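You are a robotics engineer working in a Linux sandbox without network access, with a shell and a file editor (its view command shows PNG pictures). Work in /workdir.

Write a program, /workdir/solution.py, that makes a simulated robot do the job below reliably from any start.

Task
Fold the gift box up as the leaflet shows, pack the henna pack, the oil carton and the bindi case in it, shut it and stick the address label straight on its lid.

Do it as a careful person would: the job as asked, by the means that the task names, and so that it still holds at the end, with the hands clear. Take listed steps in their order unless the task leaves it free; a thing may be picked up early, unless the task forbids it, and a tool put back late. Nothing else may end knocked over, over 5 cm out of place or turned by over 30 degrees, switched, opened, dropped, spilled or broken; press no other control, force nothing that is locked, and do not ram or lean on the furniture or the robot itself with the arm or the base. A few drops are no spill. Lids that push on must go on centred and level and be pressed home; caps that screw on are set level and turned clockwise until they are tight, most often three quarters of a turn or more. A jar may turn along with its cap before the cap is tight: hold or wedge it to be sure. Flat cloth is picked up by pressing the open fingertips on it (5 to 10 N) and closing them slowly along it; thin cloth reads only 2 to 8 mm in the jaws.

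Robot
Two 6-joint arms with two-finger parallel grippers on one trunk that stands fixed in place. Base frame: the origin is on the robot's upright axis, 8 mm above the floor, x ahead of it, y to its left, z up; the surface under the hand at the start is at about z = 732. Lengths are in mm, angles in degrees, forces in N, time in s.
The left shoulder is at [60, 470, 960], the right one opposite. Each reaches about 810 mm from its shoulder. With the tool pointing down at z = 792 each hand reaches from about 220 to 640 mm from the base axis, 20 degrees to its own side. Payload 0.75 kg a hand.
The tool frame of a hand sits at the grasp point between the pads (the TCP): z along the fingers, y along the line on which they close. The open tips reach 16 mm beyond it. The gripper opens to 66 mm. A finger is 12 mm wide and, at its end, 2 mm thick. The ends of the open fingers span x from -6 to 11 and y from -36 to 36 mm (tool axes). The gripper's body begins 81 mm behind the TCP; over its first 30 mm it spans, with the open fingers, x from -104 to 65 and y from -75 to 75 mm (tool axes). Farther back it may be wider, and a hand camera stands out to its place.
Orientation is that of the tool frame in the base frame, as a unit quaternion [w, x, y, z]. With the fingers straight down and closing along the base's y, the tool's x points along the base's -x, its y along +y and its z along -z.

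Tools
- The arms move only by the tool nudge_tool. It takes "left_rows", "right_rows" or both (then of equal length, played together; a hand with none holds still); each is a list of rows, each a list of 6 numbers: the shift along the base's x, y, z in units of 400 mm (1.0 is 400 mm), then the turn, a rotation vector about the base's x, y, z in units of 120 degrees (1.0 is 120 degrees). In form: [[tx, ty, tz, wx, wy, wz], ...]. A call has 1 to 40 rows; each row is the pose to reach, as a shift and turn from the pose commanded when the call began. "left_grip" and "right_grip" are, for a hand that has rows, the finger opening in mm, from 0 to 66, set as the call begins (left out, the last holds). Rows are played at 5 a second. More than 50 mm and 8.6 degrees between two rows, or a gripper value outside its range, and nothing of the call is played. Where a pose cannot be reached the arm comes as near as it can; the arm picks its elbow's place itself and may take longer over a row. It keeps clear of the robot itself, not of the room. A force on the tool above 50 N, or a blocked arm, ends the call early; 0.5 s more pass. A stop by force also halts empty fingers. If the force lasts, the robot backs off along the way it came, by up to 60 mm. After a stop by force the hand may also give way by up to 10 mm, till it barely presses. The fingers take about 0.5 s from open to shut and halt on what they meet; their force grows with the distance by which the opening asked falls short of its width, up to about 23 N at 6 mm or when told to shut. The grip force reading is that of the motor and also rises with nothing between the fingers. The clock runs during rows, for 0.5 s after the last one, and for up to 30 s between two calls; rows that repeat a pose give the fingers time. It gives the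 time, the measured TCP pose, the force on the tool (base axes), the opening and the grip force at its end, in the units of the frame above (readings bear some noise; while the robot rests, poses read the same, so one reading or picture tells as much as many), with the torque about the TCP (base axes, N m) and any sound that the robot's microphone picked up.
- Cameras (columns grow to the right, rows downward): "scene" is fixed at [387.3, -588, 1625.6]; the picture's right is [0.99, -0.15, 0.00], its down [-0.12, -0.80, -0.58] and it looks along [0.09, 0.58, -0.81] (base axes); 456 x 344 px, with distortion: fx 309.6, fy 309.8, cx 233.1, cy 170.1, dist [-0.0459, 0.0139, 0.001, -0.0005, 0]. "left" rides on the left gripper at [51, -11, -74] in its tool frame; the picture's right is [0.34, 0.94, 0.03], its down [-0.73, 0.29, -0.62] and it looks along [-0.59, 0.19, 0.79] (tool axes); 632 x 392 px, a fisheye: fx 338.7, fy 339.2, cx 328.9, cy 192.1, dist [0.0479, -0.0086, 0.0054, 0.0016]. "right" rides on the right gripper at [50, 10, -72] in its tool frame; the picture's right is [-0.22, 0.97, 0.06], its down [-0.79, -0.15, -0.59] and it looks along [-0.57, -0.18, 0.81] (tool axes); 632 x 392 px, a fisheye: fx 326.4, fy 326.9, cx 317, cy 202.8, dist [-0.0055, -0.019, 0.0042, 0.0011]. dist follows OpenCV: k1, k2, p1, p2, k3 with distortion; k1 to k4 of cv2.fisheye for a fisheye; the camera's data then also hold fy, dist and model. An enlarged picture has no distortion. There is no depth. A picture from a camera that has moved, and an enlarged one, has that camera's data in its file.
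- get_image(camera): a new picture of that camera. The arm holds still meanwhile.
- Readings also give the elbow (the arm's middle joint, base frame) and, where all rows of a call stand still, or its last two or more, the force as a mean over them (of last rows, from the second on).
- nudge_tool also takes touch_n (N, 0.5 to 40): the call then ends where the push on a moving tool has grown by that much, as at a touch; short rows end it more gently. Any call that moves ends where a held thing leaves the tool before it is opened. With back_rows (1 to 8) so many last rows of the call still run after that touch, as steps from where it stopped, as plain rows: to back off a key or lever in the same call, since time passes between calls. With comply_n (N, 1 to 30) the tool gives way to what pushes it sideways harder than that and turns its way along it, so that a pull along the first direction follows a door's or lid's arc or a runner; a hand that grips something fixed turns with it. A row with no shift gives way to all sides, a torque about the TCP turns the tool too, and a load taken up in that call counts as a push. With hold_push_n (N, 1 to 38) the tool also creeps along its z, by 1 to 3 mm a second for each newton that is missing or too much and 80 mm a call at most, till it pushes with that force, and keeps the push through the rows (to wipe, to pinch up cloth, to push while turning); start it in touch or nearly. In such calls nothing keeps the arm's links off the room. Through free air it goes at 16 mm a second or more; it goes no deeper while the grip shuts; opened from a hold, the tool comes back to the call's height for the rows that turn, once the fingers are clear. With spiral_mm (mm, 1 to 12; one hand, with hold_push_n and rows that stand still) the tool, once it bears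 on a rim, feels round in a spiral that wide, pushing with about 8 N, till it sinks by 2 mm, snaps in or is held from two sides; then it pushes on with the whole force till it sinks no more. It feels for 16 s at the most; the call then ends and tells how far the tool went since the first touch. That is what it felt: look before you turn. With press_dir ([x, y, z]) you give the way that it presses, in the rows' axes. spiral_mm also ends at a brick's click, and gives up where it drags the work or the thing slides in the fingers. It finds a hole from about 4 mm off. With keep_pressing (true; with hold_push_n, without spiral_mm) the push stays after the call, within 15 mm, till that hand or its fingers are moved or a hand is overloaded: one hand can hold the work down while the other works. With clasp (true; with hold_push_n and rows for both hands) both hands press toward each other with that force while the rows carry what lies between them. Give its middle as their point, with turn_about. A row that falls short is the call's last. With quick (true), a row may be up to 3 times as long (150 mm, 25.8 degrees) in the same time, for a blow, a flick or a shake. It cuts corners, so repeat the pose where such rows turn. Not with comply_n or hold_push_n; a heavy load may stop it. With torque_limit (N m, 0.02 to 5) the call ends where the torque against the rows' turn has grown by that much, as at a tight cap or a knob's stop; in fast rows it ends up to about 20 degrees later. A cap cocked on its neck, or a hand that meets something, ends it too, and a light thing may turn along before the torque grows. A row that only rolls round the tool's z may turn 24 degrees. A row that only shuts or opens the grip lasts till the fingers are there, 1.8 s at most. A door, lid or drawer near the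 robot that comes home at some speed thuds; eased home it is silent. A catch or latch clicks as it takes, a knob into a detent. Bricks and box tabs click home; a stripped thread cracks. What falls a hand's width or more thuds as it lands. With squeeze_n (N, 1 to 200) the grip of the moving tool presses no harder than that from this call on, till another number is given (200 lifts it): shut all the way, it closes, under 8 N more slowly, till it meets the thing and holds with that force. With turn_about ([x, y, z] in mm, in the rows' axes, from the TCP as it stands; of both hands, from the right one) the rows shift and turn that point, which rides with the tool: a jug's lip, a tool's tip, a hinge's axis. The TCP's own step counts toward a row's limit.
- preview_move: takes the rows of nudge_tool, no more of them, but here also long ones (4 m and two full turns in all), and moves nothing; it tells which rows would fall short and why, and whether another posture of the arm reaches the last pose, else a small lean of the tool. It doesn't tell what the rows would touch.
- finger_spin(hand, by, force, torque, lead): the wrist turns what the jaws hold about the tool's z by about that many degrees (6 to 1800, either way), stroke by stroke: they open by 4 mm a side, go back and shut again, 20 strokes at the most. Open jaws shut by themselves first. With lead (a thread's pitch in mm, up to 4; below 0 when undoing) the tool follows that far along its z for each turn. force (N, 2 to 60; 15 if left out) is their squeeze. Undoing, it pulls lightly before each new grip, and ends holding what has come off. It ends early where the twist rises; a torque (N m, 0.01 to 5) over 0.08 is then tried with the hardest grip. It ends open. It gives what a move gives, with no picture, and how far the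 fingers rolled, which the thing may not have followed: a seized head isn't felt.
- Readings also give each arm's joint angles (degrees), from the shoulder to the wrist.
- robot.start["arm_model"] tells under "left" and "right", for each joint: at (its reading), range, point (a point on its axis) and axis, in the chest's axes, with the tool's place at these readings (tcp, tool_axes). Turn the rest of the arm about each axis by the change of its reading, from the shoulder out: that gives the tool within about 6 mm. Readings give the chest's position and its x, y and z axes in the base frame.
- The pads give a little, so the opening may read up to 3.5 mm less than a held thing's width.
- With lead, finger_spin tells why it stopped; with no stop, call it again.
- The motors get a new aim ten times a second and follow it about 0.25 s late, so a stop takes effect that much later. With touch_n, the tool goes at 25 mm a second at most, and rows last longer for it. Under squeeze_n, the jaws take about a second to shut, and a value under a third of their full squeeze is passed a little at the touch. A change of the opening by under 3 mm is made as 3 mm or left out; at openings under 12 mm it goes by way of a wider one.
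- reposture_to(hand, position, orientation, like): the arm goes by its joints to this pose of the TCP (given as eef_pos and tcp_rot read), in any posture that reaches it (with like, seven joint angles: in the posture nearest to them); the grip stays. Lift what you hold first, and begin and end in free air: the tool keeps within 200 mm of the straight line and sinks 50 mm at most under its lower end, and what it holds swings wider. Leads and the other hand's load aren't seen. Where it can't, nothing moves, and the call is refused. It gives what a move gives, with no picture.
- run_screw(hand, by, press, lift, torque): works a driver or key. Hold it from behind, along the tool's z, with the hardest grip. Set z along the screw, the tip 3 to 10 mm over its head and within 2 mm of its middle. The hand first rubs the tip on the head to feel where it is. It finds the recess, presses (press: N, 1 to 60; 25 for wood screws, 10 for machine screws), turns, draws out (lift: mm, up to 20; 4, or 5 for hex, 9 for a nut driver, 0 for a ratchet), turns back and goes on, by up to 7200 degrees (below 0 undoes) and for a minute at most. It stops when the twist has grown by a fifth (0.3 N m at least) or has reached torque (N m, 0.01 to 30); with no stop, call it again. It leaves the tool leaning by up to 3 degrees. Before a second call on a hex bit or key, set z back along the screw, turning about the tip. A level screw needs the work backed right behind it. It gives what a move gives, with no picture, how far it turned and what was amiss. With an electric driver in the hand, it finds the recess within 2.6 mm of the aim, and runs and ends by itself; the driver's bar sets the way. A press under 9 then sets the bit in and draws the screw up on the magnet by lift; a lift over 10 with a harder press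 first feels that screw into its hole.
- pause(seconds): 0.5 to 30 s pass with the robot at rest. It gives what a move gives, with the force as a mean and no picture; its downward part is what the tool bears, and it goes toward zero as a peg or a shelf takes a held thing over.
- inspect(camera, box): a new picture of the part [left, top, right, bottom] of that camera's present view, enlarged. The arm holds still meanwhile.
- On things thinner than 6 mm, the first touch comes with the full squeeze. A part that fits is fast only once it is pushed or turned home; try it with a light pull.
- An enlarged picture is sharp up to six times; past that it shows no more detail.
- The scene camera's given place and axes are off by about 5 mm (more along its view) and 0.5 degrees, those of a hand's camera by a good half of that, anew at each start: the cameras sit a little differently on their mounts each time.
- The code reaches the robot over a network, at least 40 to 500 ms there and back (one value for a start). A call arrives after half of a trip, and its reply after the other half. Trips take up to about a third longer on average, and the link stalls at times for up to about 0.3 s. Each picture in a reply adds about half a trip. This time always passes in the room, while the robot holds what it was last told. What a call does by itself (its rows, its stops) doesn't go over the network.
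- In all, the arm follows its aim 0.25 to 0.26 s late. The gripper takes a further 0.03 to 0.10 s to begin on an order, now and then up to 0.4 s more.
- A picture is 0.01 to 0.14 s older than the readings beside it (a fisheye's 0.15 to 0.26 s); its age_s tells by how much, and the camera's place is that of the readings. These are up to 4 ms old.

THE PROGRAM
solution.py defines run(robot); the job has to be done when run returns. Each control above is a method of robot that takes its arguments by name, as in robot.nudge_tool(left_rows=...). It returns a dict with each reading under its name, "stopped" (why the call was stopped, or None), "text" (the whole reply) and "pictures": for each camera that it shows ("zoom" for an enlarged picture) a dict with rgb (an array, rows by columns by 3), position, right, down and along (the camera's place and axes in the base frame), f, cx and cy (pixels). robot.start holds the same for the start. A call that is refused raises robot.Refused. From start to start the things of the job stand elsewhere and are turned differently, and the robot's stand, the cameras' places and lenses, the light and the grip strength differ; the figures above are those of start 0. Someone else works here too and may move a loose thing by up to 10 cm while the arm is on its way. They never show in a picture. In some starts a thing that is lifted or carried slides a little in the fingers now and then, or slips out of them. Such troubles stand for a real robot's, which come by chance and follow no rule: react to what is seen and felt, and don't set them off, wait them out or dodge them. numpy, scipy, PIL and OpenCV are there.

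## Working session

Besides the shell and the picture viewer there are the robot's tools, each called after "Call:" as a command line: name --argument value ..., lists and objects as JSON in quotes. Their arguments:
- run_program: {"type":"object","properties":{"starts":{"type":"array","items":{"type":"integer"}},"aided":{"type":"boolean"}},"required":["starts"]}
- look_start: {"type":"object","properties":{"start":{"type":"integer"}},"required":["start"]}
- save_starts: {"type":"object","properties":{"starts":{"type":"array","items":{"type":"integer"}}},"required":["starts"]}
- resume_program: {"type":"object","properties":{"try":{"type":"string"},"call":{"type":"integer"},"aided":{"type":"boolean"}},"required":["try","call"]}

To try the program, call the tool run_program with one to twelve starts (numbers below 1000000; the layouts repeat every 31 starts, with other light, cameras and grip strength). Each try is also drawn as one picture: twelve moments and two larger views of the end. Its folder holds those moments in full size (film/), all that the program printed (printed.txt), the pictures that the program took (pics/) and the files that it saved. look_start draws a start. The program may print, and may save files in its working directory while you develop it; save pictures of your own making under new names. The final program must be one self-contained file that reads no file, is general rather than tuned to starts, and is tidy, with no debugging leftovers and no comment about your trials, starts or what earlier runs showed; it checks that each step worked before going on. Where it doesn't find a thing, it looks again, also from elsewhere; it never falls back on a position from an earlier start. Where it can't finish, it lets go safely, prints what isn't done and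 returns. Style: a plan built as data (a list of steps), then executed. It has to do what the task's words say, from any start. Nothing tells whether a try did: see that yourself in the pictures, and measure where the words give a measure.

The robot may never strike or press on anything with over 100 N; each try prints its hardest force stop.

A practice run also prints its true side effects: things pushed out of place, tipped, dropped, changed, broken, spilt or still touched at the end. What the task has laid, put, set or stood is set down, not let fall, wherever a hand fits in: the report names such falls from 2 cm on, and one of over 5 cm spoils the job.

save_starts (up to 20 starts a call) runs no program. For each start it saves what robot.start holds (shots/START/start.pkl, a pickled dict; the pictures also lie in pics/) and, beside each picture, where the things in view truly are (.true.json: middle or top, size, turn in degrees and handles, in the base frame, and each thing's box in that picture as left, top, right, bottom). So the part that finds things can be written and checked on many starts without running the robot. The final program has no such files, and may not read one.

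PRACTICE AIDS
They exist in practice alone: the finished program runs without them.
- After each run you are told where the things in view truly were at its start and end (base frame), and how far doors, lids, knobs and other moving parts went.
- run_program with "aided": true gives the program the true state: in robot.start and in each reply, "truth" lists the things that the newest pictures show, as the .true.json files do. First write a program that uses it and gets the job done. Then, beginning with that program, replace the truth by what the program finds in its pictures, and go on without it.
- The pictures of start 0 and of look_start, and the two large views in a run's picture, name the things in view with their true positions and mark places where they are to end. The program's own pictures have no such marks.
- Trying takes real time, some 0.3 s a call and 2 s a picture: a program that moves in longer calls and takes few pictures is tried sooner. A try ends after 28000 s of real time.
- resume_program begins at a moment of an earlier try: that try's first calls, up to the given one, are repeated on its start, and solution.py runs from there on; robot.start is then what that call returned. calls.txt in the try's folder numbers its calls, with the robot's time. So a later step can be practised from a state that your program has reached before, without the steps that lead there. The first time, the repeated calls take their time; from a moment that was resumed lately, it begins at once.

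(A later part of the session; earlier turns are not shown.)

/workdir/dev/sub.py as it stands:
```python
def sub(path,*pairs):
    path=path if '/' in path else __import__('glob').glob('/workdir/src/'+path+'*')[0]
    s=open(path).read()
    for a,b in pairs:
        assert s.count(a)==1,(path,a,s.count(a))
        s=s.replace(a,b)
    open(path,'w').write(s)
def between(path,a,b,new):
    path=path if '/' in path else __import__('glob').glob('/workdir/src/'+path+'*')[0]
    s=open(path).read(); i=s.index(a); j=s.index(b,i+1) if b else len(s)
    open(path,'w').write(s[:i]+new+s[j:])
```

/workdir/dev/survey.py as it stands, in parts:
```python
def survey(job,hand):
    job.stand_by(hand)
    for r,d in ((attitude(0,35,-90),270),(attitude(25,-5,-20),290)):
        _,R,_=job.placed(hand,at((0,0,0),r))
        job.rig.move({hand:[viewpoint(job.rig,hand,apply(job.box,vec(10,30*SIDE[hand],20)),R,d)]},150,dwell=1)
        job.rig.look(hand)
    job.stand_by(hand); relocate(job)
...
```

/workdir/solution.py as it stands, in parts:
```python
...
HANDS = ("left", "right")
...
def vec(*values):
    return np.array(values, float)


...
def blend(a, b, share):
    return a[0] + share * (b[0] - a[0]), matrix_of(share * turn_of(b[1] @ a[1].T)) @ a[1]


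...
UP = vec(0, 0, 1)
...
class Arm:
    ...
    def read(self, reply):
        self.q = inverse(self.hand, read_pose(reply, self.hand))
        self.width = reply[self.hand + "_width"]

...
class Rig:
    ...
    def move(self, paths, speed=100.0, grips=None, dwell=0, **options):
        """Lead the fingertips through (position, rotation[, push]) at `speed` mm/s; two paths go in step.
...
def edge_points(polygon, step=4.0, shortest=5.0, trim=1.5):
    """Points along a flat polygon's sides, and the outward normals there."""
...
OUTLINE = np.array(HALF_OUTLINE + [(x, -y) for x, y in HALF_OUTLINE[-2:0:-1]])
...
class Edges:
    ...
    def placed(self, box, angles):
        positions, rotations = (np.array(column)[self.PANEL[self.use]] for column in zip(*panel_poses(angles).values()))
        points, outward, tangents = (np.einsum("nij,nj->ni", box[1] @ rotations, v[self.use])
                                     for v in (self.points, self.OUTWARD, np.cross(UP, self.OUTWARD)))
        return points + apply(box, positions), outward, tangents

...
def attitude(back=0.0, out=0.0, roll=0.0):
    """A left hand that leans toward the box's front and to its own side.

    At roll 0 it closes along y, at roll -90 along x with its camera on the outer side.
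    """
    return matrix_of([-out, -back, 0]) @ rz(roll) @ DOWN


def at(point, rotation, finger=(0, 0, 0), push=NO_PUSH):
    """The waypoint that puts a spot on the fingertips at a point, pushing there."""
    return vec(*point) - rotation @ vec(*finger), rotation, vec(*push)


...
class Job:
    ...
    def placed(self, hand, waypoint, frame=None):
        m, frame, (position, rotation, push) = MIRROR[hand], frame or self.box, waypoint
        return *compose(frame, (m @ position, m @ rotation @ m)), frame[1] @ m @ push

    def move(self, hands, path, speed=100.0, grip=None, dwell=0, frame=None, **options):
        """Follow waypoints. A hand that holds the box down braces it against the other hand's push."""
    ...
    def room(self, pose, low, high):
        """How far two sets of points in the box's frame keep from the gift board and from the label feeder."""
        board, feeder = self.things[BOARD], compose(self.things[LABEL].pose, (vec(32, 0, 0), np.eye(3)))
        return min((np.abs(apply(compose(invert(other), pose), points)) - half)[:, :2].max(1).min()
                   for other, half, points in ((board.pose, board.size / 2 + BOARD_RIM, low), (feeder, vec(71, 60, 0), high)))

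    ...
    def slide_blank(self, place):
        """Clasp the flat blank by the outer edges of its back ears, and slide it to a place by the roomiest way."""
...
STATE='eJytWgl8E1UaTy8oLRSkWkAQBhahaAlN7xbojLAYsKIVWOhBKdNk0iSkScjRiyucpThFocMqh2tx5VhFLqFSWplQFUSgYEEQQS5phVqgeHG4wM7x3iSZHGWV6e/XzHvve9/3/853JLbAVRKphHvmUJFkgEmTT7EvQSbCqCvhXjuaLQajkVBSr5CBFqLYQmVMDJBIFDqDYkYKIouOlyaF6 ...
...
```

```bash
cd /workdir && cat src/65_label.py src/70_plan.py src/35_model.py dev/full.py dev/hooks.py build.py S L dev/e63.py
```

```text
    # ------------------------------------------------------------ the label

    def peel_label(self):
        """Hook the label's free end upward with one fingertip, pinch it and peel it off the feeder."""
        self.rest(HANDS)
        edge, hinge = compose(self.find(LABEL).pose, (vec(-15, 0, 0), np.eye(3))), Hinge((0, 0, 0), (-1, 0, 0))

        def spot(point, width):
            return at(point, r, (2, -width / 2, -10))

        for lean in (15, 12, 9, 6):
            r = attitude(lean, 0, -90)
            if all(self.is_free("right", self.placed("right", spot((-32, 0, z), 66), edge)[:2]) for z in (0, 40)):
                break
        self.travel("right", self.placed("right", spot((-32, 0, 40), 66), edge), 105)
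        self.move("right", [spot((-32, 0, 1), 66)], 60, dwell=1, frame=edge)
        self.move("right", [spot(hinge.behind(a, 23 - a / 40, 0), 66) for a in sweep(0, 58)], 25, dwell=1, frame=edge)
        for width, dwell in ((44, 0), (22, 0), (0, 4)):
            self.move("right", [spot(hinge.behind(58, 21.5, 0), width)], 55, width, dwell, edge)
        self.move("right", [spot(point, 0) for point in ((0, 0, 45), (15, 0, 75), (25, 0, 110))], 30, frame=edge)

    def holds_label(self):
        """Hold the label aslant over the lid, and see with the other hand's camera how it sits in the fingers."""
        self.things.pop(LABEL, None)
        over = self.placed("right", at((0, 0, LID_HEIGHT + 58), attitude(42, 0, -90)))
        self.travel("right", over, 150)
        self.rig.move({"right": [over]}, dwell=1)
        guess = Block(LABEL, (apply(self.arms["right"].tip, (2, 0, 22.6)), self.box[1] @ ry(48)), USUAL_SIZES[LABEL])
        views = []
        for point, r in (((45, 105, 140), attitude(-12, 25, -105)), ((90, 85, 150), attitude(-12, 18, -130))):
            self.move("left", [at(point, r)], 150, grip=66, dwell=1)
            views.append(self.rig.look("left"))
        self.stand_by("left")
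        label, shares = fit_block(views, guess, (5, 5, 2, 2, 5, 8, 0.01, 0.01, 0.01), (30, 20, 12, 8, 5, 4))
        log('  in hand', shares, apply(invert(guess.pose), label.pose[0]), turn_of(guess.pose[1].T @ label.pose[1]))  # DEV
        if shares.min() > 0.4:
            self.things[LABEL] = label
        return LABEL in self.things

    def stick_label(self):
        """Set the label's far end on the lid, lay it down, pin that end, let go and press the rest on."""
        hinge, (centre, axes) = Hinge((LID_MIDDLE + 39, 0, LID_HEIGHT), (-1, 0, 0)), self.things[LABEL].pose
        pinch, r = self.unplaced("right", self.arms["right"].tip, (centre, axes))
        r = ry(48) @ rz(atan2(r[1, 2], r[0, 2])) @ ry(-48) @ attitude(42, 0, -90)
        path = [hinge.behind(a, 39 - pinch[0] - (48 - a) / 20, 0) + (0, pinch[1], 0) for a in sweep(48, 8)]
        self.move("right", [at(point, r) for point in [path[0] + 8 * UP] + path], 30)
        pressing, edge = attitude(-10, 55, -90), (10, 0, 0)

        def press(x, above=0.0, force=0.0):
            return at((LID_MIDDLE + x, 0, LID_HEIGHT + above), pressing, edge, -force * UP)

        self.move("left", [at((25, 120, 130), pressing, edge), press(27, 10)], 140, grip=0)
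        self.move("left", [press(27), press(27, 0, 7)], 30, dwell=2)
        self.move("right", [at(path[-1], r, (0, -5, 0))], 30, grip=10, dwell=2)
        self.move("right", [at(path[-1] + shift, r, (0, -5, 0)) for shift in ((-20, 0, 6), (-25, 20, 40))], 35)
        self.stand_by("right")
        for x in sweep(32, -32, 13):
            self.move("left", [press(x, 12), press(x), press(x, 0, 6), press(x, 0, 6), press(x), press(x, 12)], 40)

    def label_sits(self):
        """Whether the label is seen to lie straight in the middle of the lid."""
        self.survey({"lid": 91})
        self.rest("right")
        views = list(itertools.islice(self.look_round("left", apply(self.box, (LID_MIDDLE, 0, LID_HEIGHT)), 210), 2))
        guess = search_block(views, LABEL, USUAL_SIZES[LABEL], self.box[0][2] + LID_HEIGHT, self.box[0], 60)
        label, shares = fit_block(views, guess, (8, 8, 2, 2, 3, 8, 0.01, 0.01, 0.01))
        position, _ = pose = compose(invert(self.box), label.pose)
        log('  label', shares, position, yaw_of(pose))  # DEV
        return shares.min() > 0.5 and np.hypot(position[0] - LID_MIDDLE, position[1]) < 15 and abs(wrap(yaw_of(pose), 180)) < 8


# ---------------------------------------------------------------- the plan

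Step = collections.namedtuple("Step", "title action check tries", defaults=(3,))


def make_plan(job):
    def find(name):
        return Step(f"find the {name}", lambda: job.find(name), lambda: name in job.things, 2)

    def place(title, needs):
        return Step(f"make room to {title}", lambda: job.make_room(needs), lambda: not job.better_place(needs))

    def fold(title, action, angle, slack, *panels):
        return Step(title, action, lambda: job.stands(dict.fromkeys(panels, angle), slack))

    def ears(side):
        return fold(f"fold in the {side} ears", lambda: job.fold_ears(side), 96, 16, f"{side} back ear", f"{side} front ear")

    def pack(name, *slot):
        return Step(f"pack the {name}", lambda: job.pack(name, slot), lambda: job.packed(name), 4)

    return [
        Step("find the flat box", job.calibrate, lambda: job.box is not None),
        find(BOARD),
        find(LABEL),
        place("fold", FOR_FOLDING),
        fold("raise the front wall", job.raise_front, 40, 20, "front"),
        fold("crease the front wall", job.crease_front, 84, 16, "front"),
        fold("raise the back wall", job.raise_back, 62, 22, "back"),
        fold("crease the back wall", job.crease_back, 84, 16, "back"),
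        ears("left"),
        ears("right"),
        fold("square the front and back walls", job.square_walls, 87, 10, "front", "back"),
        fold("raise the right side wall", job.raise_right_side, 48, 20, "right outer"),
        Step("roll in the right side wall", job.roll_right_side, lambda: job.side_locked("right")),
        place("fold the left side wall", FOR_LEFT_WALL),
        fold("raise the left side wall", job.raise_left_side, 48, 20, "left outer"),
        Step("roll in the left side wall", job.roll_left_side, lambda: job.side_locked("left")),
        place("pack", FOR_PACKING),
        pack(HENNA, 29, 0, -90, 28, 0),
        pack(OIL, -2, -34, -90, 11, 0),
        pack(BINDI, -19, 38, -180, -7, 6),
        place("shut the lid", FOR_SHUTTING),
        fold("bend the lid's wings", job.bend_wings, 60, 17, "left wing", "right wing"),
        fold("crease the lid's wings", job.crease_wings, 90, 16, "left wing", "right wing"),
        fold("bend the tuck flap", job.bend_flap, 52, 18, "flap"),
        Step("shut the lid", job.shut_lid, job.is_shut, 1),
        Step("peel the label off its feeder", job.peel_label, job.holds_label),
        Step("stick the label on the lid", job.stick_label, job.label_sits, 1),
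    ]


def carry_out(job, step):
    for _ in range(step.tries):
        try:
            step.action()
        except Failed as trouble:
            print(f"Trouble at '{step.title}': {trouble}.")
            log('TROUBLE', traceback.format_exc())  # DEV
            job.draw_back()
        if step.check():
            return
        log('CHECK FAILED', step.title)  # DEV
    raise Failed("its check failed")


def run(robot):
    job = Job(Rig(robot))
    plan = make_plan(job)
    try:
        while plan:
            carry_out(job, plan[0])
            plan.pop(0)
        print("The box is folded, packed, shut and labelled.")
    except (Failed, robot.Refused) as trouble:
        print(f"Could not {plan[0].title}: {trouble}. Not done: {'; '.join(step.title for step in plan)}.")
        with contextlib.suppress(Failed, robot.Refused):
            job.draw_back()
    if job.box:
        with contextlib.suppress(Failed, robot.Refused):
            job.rest(HANDS)


# ---------------------------------------------------------------- the box as hinged panels

def both_halves(half):
    return half + [(x, -y) for x, y in half[::-1]]


def list_panels():
    """Name: (parent, a point on its crease, the way it lies from there when flat, its flat outline)."""
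    ear = [(54.3, 85), (101.6, 85), (100, 106.7), (85.9, 131.4), (58.3, 131.4), (54.3, 127.4)]
    wing = [(105.8, 77), (108.8, 88.5), (118, 100), (133, 111.8), (148.5, 120), (181.5, 120), (196.1, 77)]
    panels = {
        "floor": (None, None, None, both_halves([(-51.6, 88.3), (51.6, 88.3)])),
        "front": ("floor", (-51.6, 0), (-1, 0), both_halves([(-94.2, 3), (-98.5, 8.4), (-103.7, 10), (-103.7, 85), (-51.6, 85)])),
        "back": ("floor", (51.6, 0), (1, 0), both_halves([(51.6, 85), (104.6, 85)])),
        "lid": ("back", (104.6, 0), (1, 0), both_halves([(104.6, 77), (202.6, 77)])),
        "flap": ("lid", (202.6, 0), (1, 0), both_halves([(202.6, 72), (229, 72), (236.5, 70), (242.8, 65.3), (247.2, 59), (249.2, 51.7)]))}
    for side, s in SIDE.items():
        for name, parent, y, outline in (
                ("front ear", "front", 85, [(-x, y) for x, y in ear]),
                ("back ear", "back", 85, ear),
                ("wing", "lid", 77, wing),
                ("outer", "floor", 88.3, [(-52.3, 88.3), (52.3, 88.3), (52.3, 141.4), (-52.3, 141.4)]),
                ("top", side + " outer", 141.4, [(-48.4, 141.4), (48.4, 141.4), (48, 147.9), (-48, 147.9)]),
                ("inner", side + " top", 147.9, [(-48, 147.9), (48, 147.9), (45.4, 197.5), (-45.4, 197.5)])):
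            panels[f"{side} {name}"] = parent, (0, s * y), (0, s), [(x, s * y) for x, y in outline]
    return panels


PANELS = list_panels()


def panel_poses(angles):
    """For each panel, the pose that takes it from the flat blank to its place in the box's frame."""
    poses = {"floor": (np.zeros(3), np.eye(3))}
    for name, (parent, point, flat, _) in list(PANELS.items())[1:]:
        turn, pivot = matrix_of(angles.get(name, 0.0) * vec(flat[1], -flat[0], 0)), vec(*point, CARD / 2)
        poses[name] = compose(poses[parent], (pivot - turn @ pivot, turn))
    return poses
FIRST,STOP=None,99
def tbox(): return true_box(Dev.truth,Dev.fresh,Dev.truth['gift box']['centre'][2]-1.5)
_survey=Job.survey
def _s(job,expected):
    q=Dev.quiet; Dev.quiet=True
    try: _survey(job,expected)
    finally:
        Dev.quiet=q
        if 'gift box' in Dev.truth:
            b,A=tbox(); b=compose(job.G,b)
            log('  seen',job.box[0][:2].round(),'%.1f'%yaw_of(job.box),'err',(job.box[0]-b[0])[:2].round(1),'%.1f'%(yaw_of(job.box)-yaw_of(b)),' '.join('%s %.0f/%.0f'%(SHORT[TNAME[k]],v,A.get(k,-99)) for k,v in job.angles.items() if k in TNAME and (k in expected or abs(v-A.get(k,v))>4)))
        else: log('  seen',job.box[0][:2].round(),'%.1f'%yaw_of(job.box),' '.join('%s %.0f'%(SHORT[TNAME[k]],v) for k,v in job.angles.items() if k in expected or k in('front','back','lid')))
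Job.survey=_s
_find=Job.find
def _f(job,name):
    q=Dev.quiet; Dev.quiet=True
    try: b=_find(job,name)
    finally: Dev.quiet=q
    if name in Dev.truth:
        t=true_block(name); p=compose(job.G,t.pose); log('  found',name,'err',apply(invert(p),b.pose[0]).round(1),'%.1f'%wrap(yaw_of(b.pose)-yaw_of(p),180),(b.size-t.size).round(1))
    return b
Job.find=_f
def experiment(job):
    plan=make_plan(job); Dev.quiet=not hasattr(job,'step')
    for i in range(getattr(job,'step',0) if FIRST is None else FIRST,min(STOP,len(plan))):
        job.step=i; checkpoint('s%d'%i); log('####',i,plan[i].title)
        try: carry_out(job,plan[i])
        except Failed as e:
            log('FAILED',i,traceback.format_exc()); print('FAILED',i,e)
            if job.box: snap('failed')
            return
        if i==0:
            Dev.quiet=False
            if Dev.truth: job.G=compose(job.box,invert(tbox()[0]))
    job.step=i+1; checkpoint('s%d'%(i+1)); snap('end'); job.rest(HANDS); print('OK')

# ======== DEV HOOKS
import pickle, base64, zlib, traceback, time
np.set_printoptions(suppress=True, precision=2, linewidth=220)
class Dev:
    states={}; calls=0; rec=[]; truth={}; views=[]; rig=None; job=None; npic=0; t0=time.process_time(); quiet=False; fresh=set()
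def log(*a):
    with open('log.txt','a') as f: print(*a,file=f)
class Spy:
    def __init__(s,robot): s.r=robot; s.start=robot.start; s.Refused=robot.Refused; s.note(robot.start)
    def note(s,o):
        Dev.fresh={t['name'] for t in o.get('truth') or []}
        for t in o.get('truth') or []: Dev.truth[t['name']]=t
    def __getattr__(s,n):
        def f(**kw):
            o=getattr(s.r,n)(**kw); Dev.calls+=1; s.note(o)
            return o
        return f
SHORT={'front wall':'F','back wall':'B','lid':'lid','tuck flap':'flap'}
for _h in HANDS:
    for _k,_v in {'front ear':'fe','back ear':'be','outer wall':'o','wall top':'t','inner wall':'i','lid wing':'w'}.items(): SHORT[_h+' '+_k]=_h[0].upper()+_v
def tstate():
    T=Dev.truth
    if 'gift box' not in T: return ''
    b=T['gift box']
    return 'box%s y%.0f t%s '%([int(v) for v in b['centre']],b['yaw']+90,b.get('tilt'))+' '.join('%s=%.0f%s'%(v,T['gift box '+k]['now'],'' if 'gift box '+k in Dev.fresh else '?') for k,v in SHORT.items() if 'gift box '+k in T and abs(T['gift box '+k]['now'])>=1)
def tchange():
    s=tstate().replace(', ',',').replace('?','').split(); old=getattr(Dev,'last',[]); Dev.last=s
    return ' '.join(x for x in s if x not in old)
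_play=Rig.play
def play(self,call):
    try: return _play(self,call)
    finally:
        o=self.reply; s='#%d'%Dev.calls
        Dev.rec.append(dict(call=Dev.calls,o={k:v for k,v in o.items() if k!='pictures'},arms={h:dict(q=a.q,aim=a.aim,cmd=a.command,heading=a.heading,sag=a.sag,friction=a.friction,tip=a.tip,goal=a.goal) for h,a in self.arms.items()},hands=[h for h in HANDS if h+'_rows' in call],box=getattr(Dev.job,'box',None)))
        Dev.states[str(Dev.calls)]=freeze()
        box=getattr(Dev.job,'box',None)
        for h in HANDS:
            if h+'_rows' in call:
                a=self.arms[h]; fr=invert(box) if box is not None else (np.zeros(3),np.eye(3))
                g=apply(fr,a.goal[0]); s+=' %s %s e%s F%s w%.0f'%(h[0].upper(),g.round(0),(apply(fr,a.tip[0])-g).round(1),(fr[1]@o[h+'_contact_force']).round(0),a.width)
        _L,_R=self.arms['left'],self.arms['right']; _g=hand_gap(_L.tip,_L.width,_R.tip,_R.width)
        if _g[0]<8: s+=' GAP %.0f %s'%_g
        notes=[l for l in o['text'].split('\n') if not l.startswith(('clock','left_','right_','chest','left joints','right joints'))]
        import re
        if not Dev.quiet or notes: log(re.sub(r' +',' ',s).replace('. ',' ').replace('.]',']').replace('[ ','['),'|',tchange(),[n[:70] for n in notes] or '')
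Rig.play=play
_look=Rig.look
def look(self,c,*a,**k):
    v=_look(self,c,*a,**k)
    Dev.views.append(dict(cam=c,call=Dev.calls,lens=v.lens,png=cv2.imencode('.png',v.rgb)[1],pose=v.pose,truth=dict(Dev.truth),fresh=set(Dev.fresh),tips={h:self.arms[h].tip for h in HANDS},widths={h:self.arms[h].width for h in HANDS},box=getattr(Dev.job,'box',None),angles=dict(getattr(Dev.job,'angles',{}))))
    return v
Rig.look=look
def snap(name,centre=(40,0,30),w=170,cams=('scene',)):
    rig=Dev.rig
    for cam in cams:
        if cam=='scene':
            v=View(Dev.scene,camera_pose(Dev.scene)); c=apply(Dev.job.box,centre); u=v.project(c); r=w*v.lens['f']/np.linalg.norm(c-v.pose[0])
            bx=np.clip(np.r_[u-[r,.75*r],u+[r,.75*r]],0,[455,343,455,343])
            rgb=rig.robot.inspect(camera='scene',box=[int(x) for x in bx])['pictures']['zoom']['rgb']
        else: rgb=rig.look(cam).rgb[::-1,::-1]
        Dev.npic+=1; cv2.imwrite('s%02d_%s_%s.png'%(Dev.npic,name,cam[0]),np.asarray(rgb,np.uint8)[...,::-1])
    log('  snap',Dev.npic,name,tstate())
def freeze():
    rig=Dev.rig
    return pickle.dumps(dict(rig={k:({a:b for a,b in v.items() if a not in('pictures','truth')} if k=='reply' else v) for k,v in rig.__dict__.items() if k not in('arms','robot')},arms={h:a.__dict__ for h,a in rig.arms.items()},job={k:({n:(b.name,b.pose,b.size) for n,b in v.items()} if k=='things' else v) for k,v in Dev.job.__dict__.items() if k not in('rig','arms','views')},calls=Dev.calls,truth=Dev.truth,scene=Dev.scene))
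def checkpoint(name):
    Dev.states[name]=freeze()
    log('== checkpoint',name,'call',Dev.calls,'t %.0f cpu %.0f'%(Dev.rig.reply['clock'],time.process_time()-Dev.t0),tstate())
def run(robot):
    spy=Spy(robot)
    if STATE:
        st=pickle.loads(zlib.decompress(base64.b64decode(STATE)))
        rig=Rig.__new__(Rig); rig.__dict__.update(st['rig']); rig.robot=spy; rig.arms={}
        for h in HANDS: rig.arms[h]=Arm.__new__(Arm); rig.arms[h].__dict__.update(st['arms'][h])
        job=Job(rig); job.__dict__.update(st['job']); job.things={n:Block(*b) for n,b in job.things.items()}; Dev.calls=st['calls']; Dev.truth=dict(st['truth'],**Dev.truth); Dev.scene=st['scene']
    else:
        rig=Rig(spy); job=Job(rig); Dev.scene=dict(robot.start['pictures']['scene'],rgb=np.zeros((1,1,3)))
    Dev.rig,Dev.job=rig,job
    try: experiment(job)
    except Exception: log(traceback.format_exc()); print(traceback.format_exc()[-50:])
    pickle.dump(Dev.views,open('views.pkl','wb'))
    pickle.dump(Dev.states,open('states.pkl','wb'))
    pickle.dump(Dev.rec,open('rec.pkl','wb'))
    log('END',tstate())
def draw(*a,**k): pass

def relocate(job):
    job.box,job.angles=true_box(Dev.truth,Dev.fresh,job.box[0][2]); log('  relocate',job.box[0],'%.1f'%yaw_of(job.box))
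import sys,glob,base64,zlib,re
src=''.join(open(f).read() for f in sorted(glob.glob('/workdir/src/*.py')))
if sys.argv[1]=='final':
    out='\n'.join(l for l in src.split('\n') if not l.endswith('# DEV'))
else:
    st=''
    if len(sys.argv)>2:
        d=sorted(glob.glob('/workdir/runs/'+sys.argv[2]+'*'))[0]; import pickle; raw=pickle.load(open(f'{d}/states.pkl','rb'))[sys.argv[3]]
        st=base64.b64encode(zlib.compress(raw)).decode()
        import pickle; print('resume',d,'call',pickle.loads(raw)['calls'])
    out=src+open('/workdir/dev/model.py').read()+open('/workdir/dev/hooks.py').read()+open('/workdir/dev/survey.py').read()+'\nSTATE=%r\n'%st+open('/workdir/dev/'+sys.argv[1]+'.py').read()
compile(out,'solution.py','exec'); open('/workdir/solution.py','w').write(out)
#!/bin/bash
# summary of a batch: ./S 056 [pattern]
cd /workdir; for d in $(ls -dv runs/${1}*); do echo "== ${d#runs/} $(grep '^== check' $d/log.txt | tail -1 | cut -d' ' -f3-9)"; grep -E "${2:-^(CHECK|FAILED|Failed|.*Error|solution.Failed|__main__.Failed)}" $d/log.txt | cut -c1-${3:-170}; done; date +%H:%M
#!/bin/bash
# show log of the latest (or given) run and montage its snaps
cd /workdir; D=$(ls -d runs/${1}* | tail -1); echo $D; date +%H:%M
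grep -v '^  File\|^    ' $D/log.txt | tail -${2:-60} | cut -c1-${3:-260}
ls $D/s[0-9]*.png >/dev/null 2>&1 && python3 mont.py pics/m.png ${COLS:-4} ${W:-440} 0 $(ls $D/s[0-9]*.png | tail -${N:-16})
def tbox(): return true_box(Dev.truth,Dev.fresh,Dev.truth['gift box']['centre'][2]-1.5)
def reloc(job):
    job.rig.look('scene'); b,A=tbox(); b=compose(job.G,b); job.box=(vec(*b[0][:2],job.box[0][2]),rz(yaw_of(b)))
def experiment(job):
    a=job.box; b=(vec(375,45,a[0][2]),rz(0)); c=(vec(320,20,a[0][2]),rz(-12))
    for h in HANDS: job.stand_by(h)
    for p in (b,c,a,b):
        try: job.slide_blank(p)
        except Failed as e: log(e); job.draw_back()
        reloc(job); log('RESULT',(job.box[0]-p[0]).round(1),round(yaw_of(job.box)-yaw_of(p),1))
```

```bash
cd /workdir && grep -n "def slide_blank" -A32 runs/056_start0/solution.py | head -50; grep -n "#### 3" -A22 runs/056_start0/log.txt | cut -c1-220; grep -n "#### 3" -A22 runs/056_start14/log.txt | cut -c1-220; cat runs/057_start0/log.txt | cut -c1-200 | head -40
```

```text
1138:    def slide_blank(self, place):
1139-        """Slide the flat blank to a place under the fingertips of both hands, by the roomiest way."""
1140-        start, rim = self.box, edge_points(OUTLINE, 8)[0]
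1141-        corners = [blend(start, place, 0.5)] + [(vec(a[0][0], b[0][1], a[0][2]), turned[1])
1142-                                                for a, b in ((start, place), (place, start)) for turned in (start, place)]
1143-        ways = [[blend(a, b, t) for a, b in ((start, corner), (corner, place)) for t in (0.25, 0.5, 0.75, 1)] for corner in corners]
1144-        way = max(ways, key=lambda way: min(8, *(self.room(pose, rim, rim) for pose in way)))
1145-        r, paths = attitude(0, 24, -90), {}
1146-        for hand in HANDS:
1147-            for x, y in ((20, 125), (0, 170), (-35, 170), (75, 105)):
1148-                paths[hand] = [self.placed(hand, at((x, y, CARD), r, (10, 0, 0)), pose)[:2] for pose in [start] + way]
1149-                if all(self.is_free(hand, tip) for tip in paths[hand]):
1150-                    break
1151-        self.rig.move({hand: [(p + z * UP, r) for z in (105, 9)] for hand, ((p, r), *_) in paths.items()}, 150, dict.fromkeys(HANDS, 24))
1152-        self.rig.move({hand: [(p, r, force * UP) for force in (0, -10)] for hand, ((p, r), *_) in paths.items()}, 30)
1153-        self.rig.move({hand: [(*b, 3.5 * (b[0] - a[0]) / (np.linalg.norm(b[0] - a[0]) + 0.5) - 10 * UP) for a, b in zip(path, path[1:])]
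1154-                       for hand, path in paths.items()}, 40, dwell=2)
1155-        self.rig.move({hand: [(p + z * UP, r) for z in (5, 72)] for hand, (*_, (p, r)) in paths.items()})
1156-        self.box = place
1157-
1158-    # ------------------------------------------------------------ folding
1159-
1160-    def pin(self, hand, x, y, spread, lean, force=30.0):
1161-        """Hold the box down with the spread fingertips."""
1162-        r, edge = attitude(0, lean, -90), (10, 0, 0)
1163-        self.move(hand, [at((x, y, z), r, edge) for z in (90, CARD + 9)], 150, grip=spread)
1164-        self.move(hand, [at((x, y, CARD), r, edge, down * UP) for down in (0, -force)], 30)
1165-
1166-    def pry(self, hand, hinge, radius, inward, r, finger, angle, preloads, effort):
1167-        """Start a flat panel's fold by the friction of one fingertip on its cut edge."""
1168-        edge, inward = hinge.behind(0, radius), vec(*inward)
1169-        outside = edge - 4 * inward
1170-        self.move(hand, [at(outside + 90 * UP, r, finger), at(outside + 8 * UP, r, finger)], 150, grip=66)
13:#### 3 make room to fold
14-  survey 3 501 of 509
15-  seen [369.  42.] 17.1 err [-0.2 -1. ] -0.1 
16-  place [375.    40.   735.44] 0 cost 2 now 50
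17-#76 L [20 116 16] e[-1.5 1.4 -2.3] F[0 -1 2] w24 R [20 -116 16] e[-0.8 1 1 ] F[2 1 2] w24 | box[367,45,734] y18 t0 
18-#77 L [20 116 7] e[-1.9 3 -1.6] F[-2 4 18] w24 R [20 -116 7] e[-2.8 0 -2.3] F[-3 -2 12] w24 |  
19-#78 L [58 101 7] e[-9.7 -2.2 -2 ] F[-10 5 14] w22 R [-10 -121 7] e[-1.8 -1.5 -2 ] F[7 2 5] w24 |  
20-#79 L [58 101 79] e[-2.6 -2.4 -0.1] F[-0 -0 -4] w24 R [-10 -121 79] e[0.6 -1.1 -1.9] F[-0 -0 -3] w24 |  
21-  survey 3 -271 of 497
22-  survey 4 663 of 713
23-  seen [368.  44.] 17.0 err [-0.5  0.4] -0.1 
24-  place [375.    40.   735.44] 0 cost 2 now 51
25-CHECK FAILED make room to fold
26-  survey 3 498 of 509
27-  seen [368.  44.] 17.1 err [-0.6  0.2] -0.1 
28-  place [375.    40.   735.44] 0 cost 2 now 51
29-#99 L [20 116 16] e[-0.7 0.6 -2.2] F[0 -1 2] w24 R [20 -116 16] e[-1.6 0.1 -1.5] F[-2 -1 2] w24 |  
30-#100 L [20 116 7] e[-1.1 0.9 -1.9] F[-1 -3 10] w24 R [20 -116 7] e[-3.4 -1.1 -2.4] F[-1 -2 13] w24 |  
31-#101 L [58 99 7] e[-9.9 -2.5 -2 ] F[-9 6 14] w22 R [-10 -122 7] e[-2.1 -1.6 -2.2] F[7 1 4] w25 |  
32-#102 L [58 99 79] e[-1.5 -1.6 -0.4] F[0 1 -3] w24 R [-10 -122 79] e[1.3 -2.2 -1.1] F[-1 -0 -3] w24 |  
33-  survey 3 -274 of 496
34-  survey 4 663 of 710
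35-  seen [368.  43.] 17.0 err [-0.5 -0.1] -0.1 
13:#### 3 make room to fold
14-  survey 3 428 of 481
15-  seen [337. -34.] 18.4 err [-1.1 -0.5] -0.1 
16-  place [375.    50.   746.32] 0 cost 2 now 322
17-#76 L [20 116 16] e[1.8 0.2 0.1] F[-1 -1 4] w24 R [20 -116 16] e[0.4 1.9 -1.2] F[1 -0 1] w24 | box[341,-29,750] y19 t0 
18-#77 L [20 116 7] e[2.1 1.3 -1.2] F[1 -1 11] w24 R [20 -116 7] e[-0.4 2 1.6] F[-1 -1 18] w24 |  
19-#78 L [118 171 7] e[-7.6 -2.3 -1.2] F[-8 1 14] w24 R [44 -49 7] e[9.4 -16.3 1.6] F[-6 -11 16] w24 | box[379,35,750] y6 
20-#79 L [118 171 79] e[-1.3 -1 -0.1] F[1 1 -3] w24 R [44 -49 79] e[1.4 -2.7 -1.9] F[1 -0 -2] w24 | box[379,39,750] y5 
21-  survey 3 445 of 490
22-  seen [376.  36.] 4.6 err [-0.3  0.9] -0.3 
23-  place [375.    50.   746.32] 0 cost 2 now 41
24-CHECK FAILED make room to fold
25-  survey 3 447 of 495
26-  seen [376.  35.] 4.6 err [-0.7  0.4] -0.3 
27-  place [375.    50.   746.32] 0 cost 2 now 42
28-#96 L [20 116 16] e[-1.6 0.1 -0.5] F[0 -1 1] w24 R [20 -116 16] e[1.4 0.9 1 ] F[1 1 2] w24 |  
29-#97 L [20 116 7] e[-1.2 0.4 -0.9] F[-1 -2 12] w24 R [20 -116 7] e[1.2 0.6 1.7] F[2 3 14] w24 |  
30-#98 L [30 128 7] e[-7.8 -6 -0.5] F[-6 -4 11] w24 R [11 -102 7] e[6.4 -8.1 1.9] F[5 -3 9] w24 | box[378,45,750] y3 
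31-#99 L [30 128 79] e[-1.7 -1.7 -0.9] F[-0 1 -4] w24 R [11 -102 79] e[0.8 -3.5 0 ] F[1 -1 -3] w24 | box[378,47,750] 
32-  survey 3 443 of 490
33-  seen [375.  43.] 2.1 err [-0.5  0.4] -0.3 
34-  place [375.    50.   746.32] 0 cost 2 now 13
35-== checkpoint s4 call 107 t 166 cpu 9 box[378, 47, 750] y3 t0 
#71 L [30 148 3] e[-20 0.6 -1.8] F[-18 12 22] w20 R [30 -148 3] e[-3.7 2.7 -2.3] F[-10 -2 10] w23 | box[367,45,734] y18 t0 
RESULT 0 0 24 [ 0.1 -0.2  0. ]
#77 L [-10 140 4] e[-1.9 2.9 -1.2] F[6 -1 4] w24 R [-10 -140 4] e[-2.3 -2.2 -1.8] F[8 3 6] w25 | box[366,45,734] 
RESULT 8 0 24 [-0.7 -0.2  0. ]
#83 L [30 155 4] e[-4.2 -1.8 -2.4] F[-8 3 10] w24 R [30 -155 4] e[-3 1.8 -2.6] F[-7 0 9] w24 |  
RESULT -10 0 24 [0.3 0.1 0. ]
#89 L [-10 141 7] e[-0.8 2.4 -1.1] F[5 -1 4] w24 R [-10 -141 7] e[-1.9 -2.9 -2.2] F[8 1 4] w24 |  
RESULT 24 0 24 [-0.8  0.1  0. ]
#95 L [30 143 10] e[-3.7 -2.2 -1.3] F[-6 0 10] w23 R [30 -143 10] e[-0.6 1.4 -3 ] F[-4 2 6] w24 |  
RESULT 45 0 24 [ 0. -0.  0.]
#101 L [-10 148 3] e[-1.2 2.9 -0.9] F[6 -2 4] w0 R [-10 -148 3] e[-2.1 -2.5 -1.7] F[8 1 4] w0 | box[364,44,734] 
RESULT 0 0 0 [-2.1 -0.2  0. ]
#107 L [30 148 3] e[-21.3 1.5 -1.8] F[-20 13 25] w0 R [30 -148 3] e[-5.2 2.6 -2.3] F[-11 -2 12] w0 |  
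RESULT 0 10 0 [-0. -0.  0.]
END box[364, 44, 734] y18 t0 
```

```bash
cd /workdir && cat > build.py <<'E'
import sys,glob,base64,zlib,re,pickle
src=''.join(open(f).read() for f in sorted(glob.glob('/workdir/src/*.py')))
if sys.argv[1]=='final':
    out='\n'.join(l for l in src.split('\n') if not l.endswith('# DEV'))
else:
    st=[]
    for run,cp in zip(sys.argv[2::2],sys.argv[3::2]):
        d=sorted(glob.glob('/workdir/runs/'+run+'*'))[0]; raw=pickle.load(open(f'{d}/states.pkl','rb'))[cp]
        st.append(base64.b64encode(zlib.compress(raw)).decode())
        print('resume',d.split('/')[-1],'call',pickle.loads(raw)['calls'])
    out=src+open('/workdir/dev/model.py').read()+open('/workdir/dev/hooks.py').read()+open('/workdir/dev/survey.py').read()+'\nSTATE=%r\n'%st+open('/workdir/dev/'+sys.argv[1]+'.py').read()
compile(out,'solution.py','exec'); open('/workdir/solution.py','w').write(out)
E
python3 - <<'E'
p='/workdir/dev/hooks.py'; s=open(p).read()
s=s.replace("st=pickle.loads(zlib.decompress(base64.b64decode(STATE)))","st=min((pickle.loads(zlib.decompress(base64.b64decode(x))) for x in STATE),key=lambda st:sum(np.linalg.norm(vec(*st['rig']['reply'][h+'_eef_pos'])-robot.start[h+'_eef_pos']) for h in HANDS))")
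open(p,'w').write(s)
exec(open('/workdir/dev/sub.py').read())
between('54','    def slide_blank',None,'''    def slide_blank(self, place):
        """Set the fingertips into the notches between the ears and the wings, and slide the blank by the roomiest way."""
        start, rim = self.box, edge_points(OUTLINE, 8)[0]
        corners = [blend(start, place, 0.5)] + [(vec(a[0][0], b[0][1], a[0][2]), turned[1])
                                                for a, b in ((start, place), (place, start)) for turned in (start, place)]
        ways = [[blend(a, b, t) for a, b in ((start, corner), (corner, place)) for t in (0.25, 0.5, 0.75, 1)] for corner in corners]
        way = max(ways, key=lambda way: min(8, *(self.room(pose, rim, rim) for pose in way)))
        r, edge = attitude(0, 33, -90), (10, 0, 0)
        seated = at((105.5, 89, 0), r, edge, (0, -2, -8))
        self.move(HANDS, [at((112, 114, z), r, edge) for z in (105, 9)], 150, grip=0)
        self.move(HANDS, [at((112, 114, 0), r, edge, down * UP) for down in (0, -8)] + [seated], 30)
        self.rig.move({hand: [self.placed(hand, seated, pose) for pose in way] for hand in HANDS}, 50)
        self.box = place
        self.move(HANDS, [at((105.5, 90, z), r, edge, -down * UP) for z, down in ((0, 5), (0, 2), (0, 0), (6, 0))], 30)
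        self.move(HANDS, [at((105.5, 100, 75), r, edge)])
''')
E
cat dev/sub.py; python3 build.py e63 061_start9 s3 061_start0 s3
```

```text
def sub(path,*pairs):
    path=path if '/' in path else __import__('glob').glob('/workdir/src/'+path+'*')[0]
    s=open(path).read()
    for a,b in pairs:
        assert s.count(a)==1,(path,a,s.count(a))
        s=s.replace(a,b)
    open(path,'w').write(s)
def between(path,a,b,new):
    path=path if '/' in path else __import__('glob').glob('/workdir/src/'+path+'*')[0]
    s=open(path).read(); i=s.index(a); j=s.index(b,i+1) if b else len(s)
    open(path,'w').write(s[:i]+new+s[j:])
resume 061_start9 call 67
resume 061_start0 call 67
```

Call:
resume_program --try "061_start9" --call 67 --aided true

```text
start 9: the program ran to its end; ended at 168 s after 38 calls; force stops 4, the hardest at 62 N; side effects: none; picture: runs/063_start9/film.png
truly, at the start (base frame, mm): gift box middle [356.0, 79.0, 750.0], turned -119.0 degrees; henna pack middle [260.0, 308.0, 765.0], turned -14.0 degrees; gift box inside top [360.0, 77.0, 752.0], turned -119.0 degrees; oil carton middle [314.0, 393.0, 767.0], turned -103.0 degrees; bindi case middle [326.0, 472.0, 764.0], turned -25.0 degrees; address label middle [417.0, -300.0, 824.0], turned -65.0 degrees; gift box right outer wall middle [301.0, -22.0, 750.0], turned to -0.0 degrees (shut 90.0, open 0.0); gift box right wall top middle [287.0, -48.0, 750.0], turned to -0.0 degrees (shut 90.0, open 0.0); gift box right front ear middle [238.0, 22.0, 750.0], turned to -0.0 degrees (shut 90.0, open 0.0); gift box right inner wall middle [273.0, -74.0, 750.0], turned to 0.0 degrees (shut 90.0, open 0.0); gift box right back ear middle [372.0, -52.0, 750.0], turned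 to 0.0 degrees (shut 90.0, open 0.0); gift box front wall middle [288.0, 116.0, 750.0], turned to 0.0 degrees (shut 90.0, open 0.0); gift box back wall middle [425.0, 42.0, 750.0], turned to -0.0 degrees (shut 90.0, open 0.0); gift board middle [287.0, 398.0, 752.0], turned 172.0 degrees; gift box right lid wing middle [446.0, -80.0, 750.0], turned to 0.0 degrees (shut 90.0, open 0.0); gift box lid middle [492.0, 5.0, 750.0], turned to -0.0 degrees (shut 90.0, open 0.0)
truly, at the end (base frame, mm): gift box middle [355.0, 79.0, 750.0], turned -118.0 degrees; henna pack middle [260.0, 308.0, 765.0], turned -14.0 degrees; gift box inside top [358.0, 77.0, 752.0], turned -118.0 degrees; oil carton middle [314.0, 393.0, 767.0], turned -103.0 degrees; bindi case middle [326.0, 472.0, 764.0], turned -25.0 degrees; address label middle [417.0, -300.0, 824.0], turned -65.0 degrees; gift box left back ear middle [473.0, 137.0, 750.0], turned to 0.0 degrees (shut 90.0, open 0.0); gift box right back ear middle [372.0, -52.0, 750.0], turned to 0.0 degrees (shut 90.0, open 0.0); gift box left lid wing middle [537.0, 90.0, 750.0], turned to 0.0 degrees (shut 90.0, open 0.0); gift box right lid wing middle [446.0, -79.0, 750.0], turned to 0.0 degrees (shut 90.0, open 0.0); gift box left wall top middle [423.0, 207.0, 750.0], turned to -0.0 degrees (shut 90.0, open 0.0); gift box right wall top middle [286.0, -49.0, 750.0], turned to -0.0 degrees (shut 90.0, open 0.0); gift box left outer wall middle [409.0, 180.0, 750.0], turned to 0.0 degrees (shut 90.0, open 0.0); gift box left inner wall middle [437.0, 232.0, 750.0], turned to -0.0 degrees (shut 90.0, open 0.0); gift box right outer wall middle [301.0, -22.0, 750.0], turned to 0.0 degrees (shut 90.0, open 0.0); gift box right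 inner wall middle [273.0, -74.0, 750.0], turned to -0.0 degrees (shut 90.0, open 0.0)
truly, parts that move: gift box right outer wall turns from 90 (shut) to 0 (open) degrees: -0 at the start, -0 to -0 on the way, 0 at the end; gift box right wall top turns from 90 (shut) to 0 (open) degrees: -0 at the start, -0 to -0 on the way, -0 at the end; gift box right front ear turns from 90 (shut) to 0 (open) degrees: -0 at the start, -0 to -0 on the way, -0 at the end; gift box right inner wall turns from 90 (shut) to 0 (open) degrees: 0 at the start, 0 to 0 on the way, -0 at the end; gift box right back ear turns from 90 (shut) to 0 (open) degrees: 0 at the start, 0 to 0 on the way, 0 at the end; gift box front wall turns from 90 (shut) to 0 (open) degrees: 0 at the start, 0 to 0 on the way, 0 at the end; gift box back wall turns from 90 (shut) to 0 (open) degrees: -0 at the start, -0 to -0 on the way, 0 at the end; gift box right lid wing turns from 90 (shut) to 0 (open) degrees: 0 at the start, 0 to 0 on the way, 0 at the end
```

Call:
resume_program --try "061_start0" --call 67 --aided true

```text
start 0: the program ran to its end; ended at 142 s after 34 calls; force stops 0; side effects: none; picture: runs/064_start0/film.png
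truly, at the start (base frame, mm): gift box middle [367.0, 45.0, 734.0], turned -72.0 degrees; henna pack middle [540.0, 341.0, 749.0], turned 67.0 degrees; gift box inside top [371.0, 46.0, 735.0], turned -72.0 degrees; oil carton middle [470.0, 352.0, 752.0], turned 85.0 degrees; bindi case middle [412.0, 369.0, 748.0], turned 121.0 degrees; address label middle [425.0, -357.0, 808.0], turned -62.0 degrees; gift box right front ear middle [326.0, -80.0, 734.0], turned to -0.0 degrees (shut 90.0, open 0.0); gift box right outer wall middle [402.0, -65.0, 734.0], turned to -0.0 degrees (shut 90.0, open 0.0); gift box right wall top middle [411.0, -93.0, 734.0], turned to -0.0 degrees (shut 90.0, open 0.0); gift box right inner wall middle [419.0, -121.0, 734.0], turned to -0.0 degrees (shut 90.0, open 0.0); gift box front wall middle [293.0, 22.0, 734.0], turned to 0.0 degrees (shut 90.0, open 0.0); gift box right back ear middle [472.0, -34.0, 734.0], turned to 0.0 degrees (shut 90.0, open 0.0); gift box back wall middle [441.0, 69.0, 734.0], turned to -0.0 degrees (shut 90.0, open 0.0); gift box left inner wall middle [314.0, 211.0, 734.0], turned to -0.0 degrees (shut 90.0, open 0.0); gift box right lid wing middle [544.0, 0.0, 734.0], turned to 0.0 degrees (shut 90.0, open 0.0); gift box left wall top middle [323.0, 183.0, 734.0], turned to -0.0 degrees (shut 90.0, open 0.0)
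truly, at the end (base frame, mm): gift box middle [367.0, 45.0, 734.0], turned -72.0 degrees; henna pack middle [540.0, 341.0, 749.0], turned 67.0 degrees; gift box inside top [371.0, 46.0, 735.0], turned -72.0 degrees; oil carton middle [470.0, 352.0, 752.0], turned 85.0 degrees; bindi case middle [412.0, 369.0, 748.0], turned 121.0 degrees; address label middle [425.0, -357.0, 808.0], turned -62.0 degrees; gift box left back ear middle [407.0, 170.0, 734.0], turned to 0.0 degrees (shut 90.0, open 0.0); gift box right back ear middle [472.0, -34.0, 734.0], turned to 0.0 degrees (shut 90.0, open 0.0); gift box left lid wing middle [486.0, 183.0, 734.0], turned to 0.0 degrees (shut 90.0, open 0.0); gift box right lid wing middle [544.0, 0.0, 734.0], turned to 0.0 degrees (shut 90.0, open 0.0); gift box left wall top middle [323.0, 183.0, 734.0], turned to -0.0 degrees (shut 90.0, open 0.0); gift box right wall top middle [411.0, -93.0, 734.0], turned to -0.0 degrees (shut 90.0, open 0.0); gift box left outer wall middle [332.0, 155.0, 734.0], turned to -0.0 degrees (shut 90.0, open 0.0); gift box right outer wall middle [402.0, -65.0, 734.0], turned to -0.0 degrees (shut 90.0, open 0.0); gift box left inner wall middle [314.0, 211.0, 734.0], turned to -0.0 degrees (shut 90.0, open 0.0); gift box right inner wall middle [419.0, -121.0, 734.0], turned to -0.0 degrees (shut 90.0, open 0.0)
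truly, parts that move: gift box right front ear turns from 90 (shut) to 0 (open) degrees: -0 at the start, -0 to -0 on the way, -0 at the end; gift box right outer wall turns from 90 (shut) to 0 (open) degrees: -0 at the start, -0 to -0 on the way, -0 at the end; gift box right wall top turns from 90 (shut) to 0 (open) degrees: -0 at the start, -0 to -0 on the way, -0 at the end; gift box right inner wall turns from 90 (shut) to 0 (open) degrees: -0 at the start, -0 to -0 on the way, -0 at the end; gift box front wall turns from 90 (shut) to 0 (open) degrees: 0 at the start, 0 to 0 on the way, 0 at the end; gift box right back ear turns from 90 (shut) to 0 (open) degrees: 0 at the start, 0 to 0 on the way, 0 at the end; gift box back wall turns from 90 (shut) to 0 (open) degrees: -0 at the start, -0 to -0 on the way, -0 at the end; gift box left inner wall turns from 90 (shut) to 0 (open) degrees: -0 at the start, -0 to -0 on the way, -0 at the end
```

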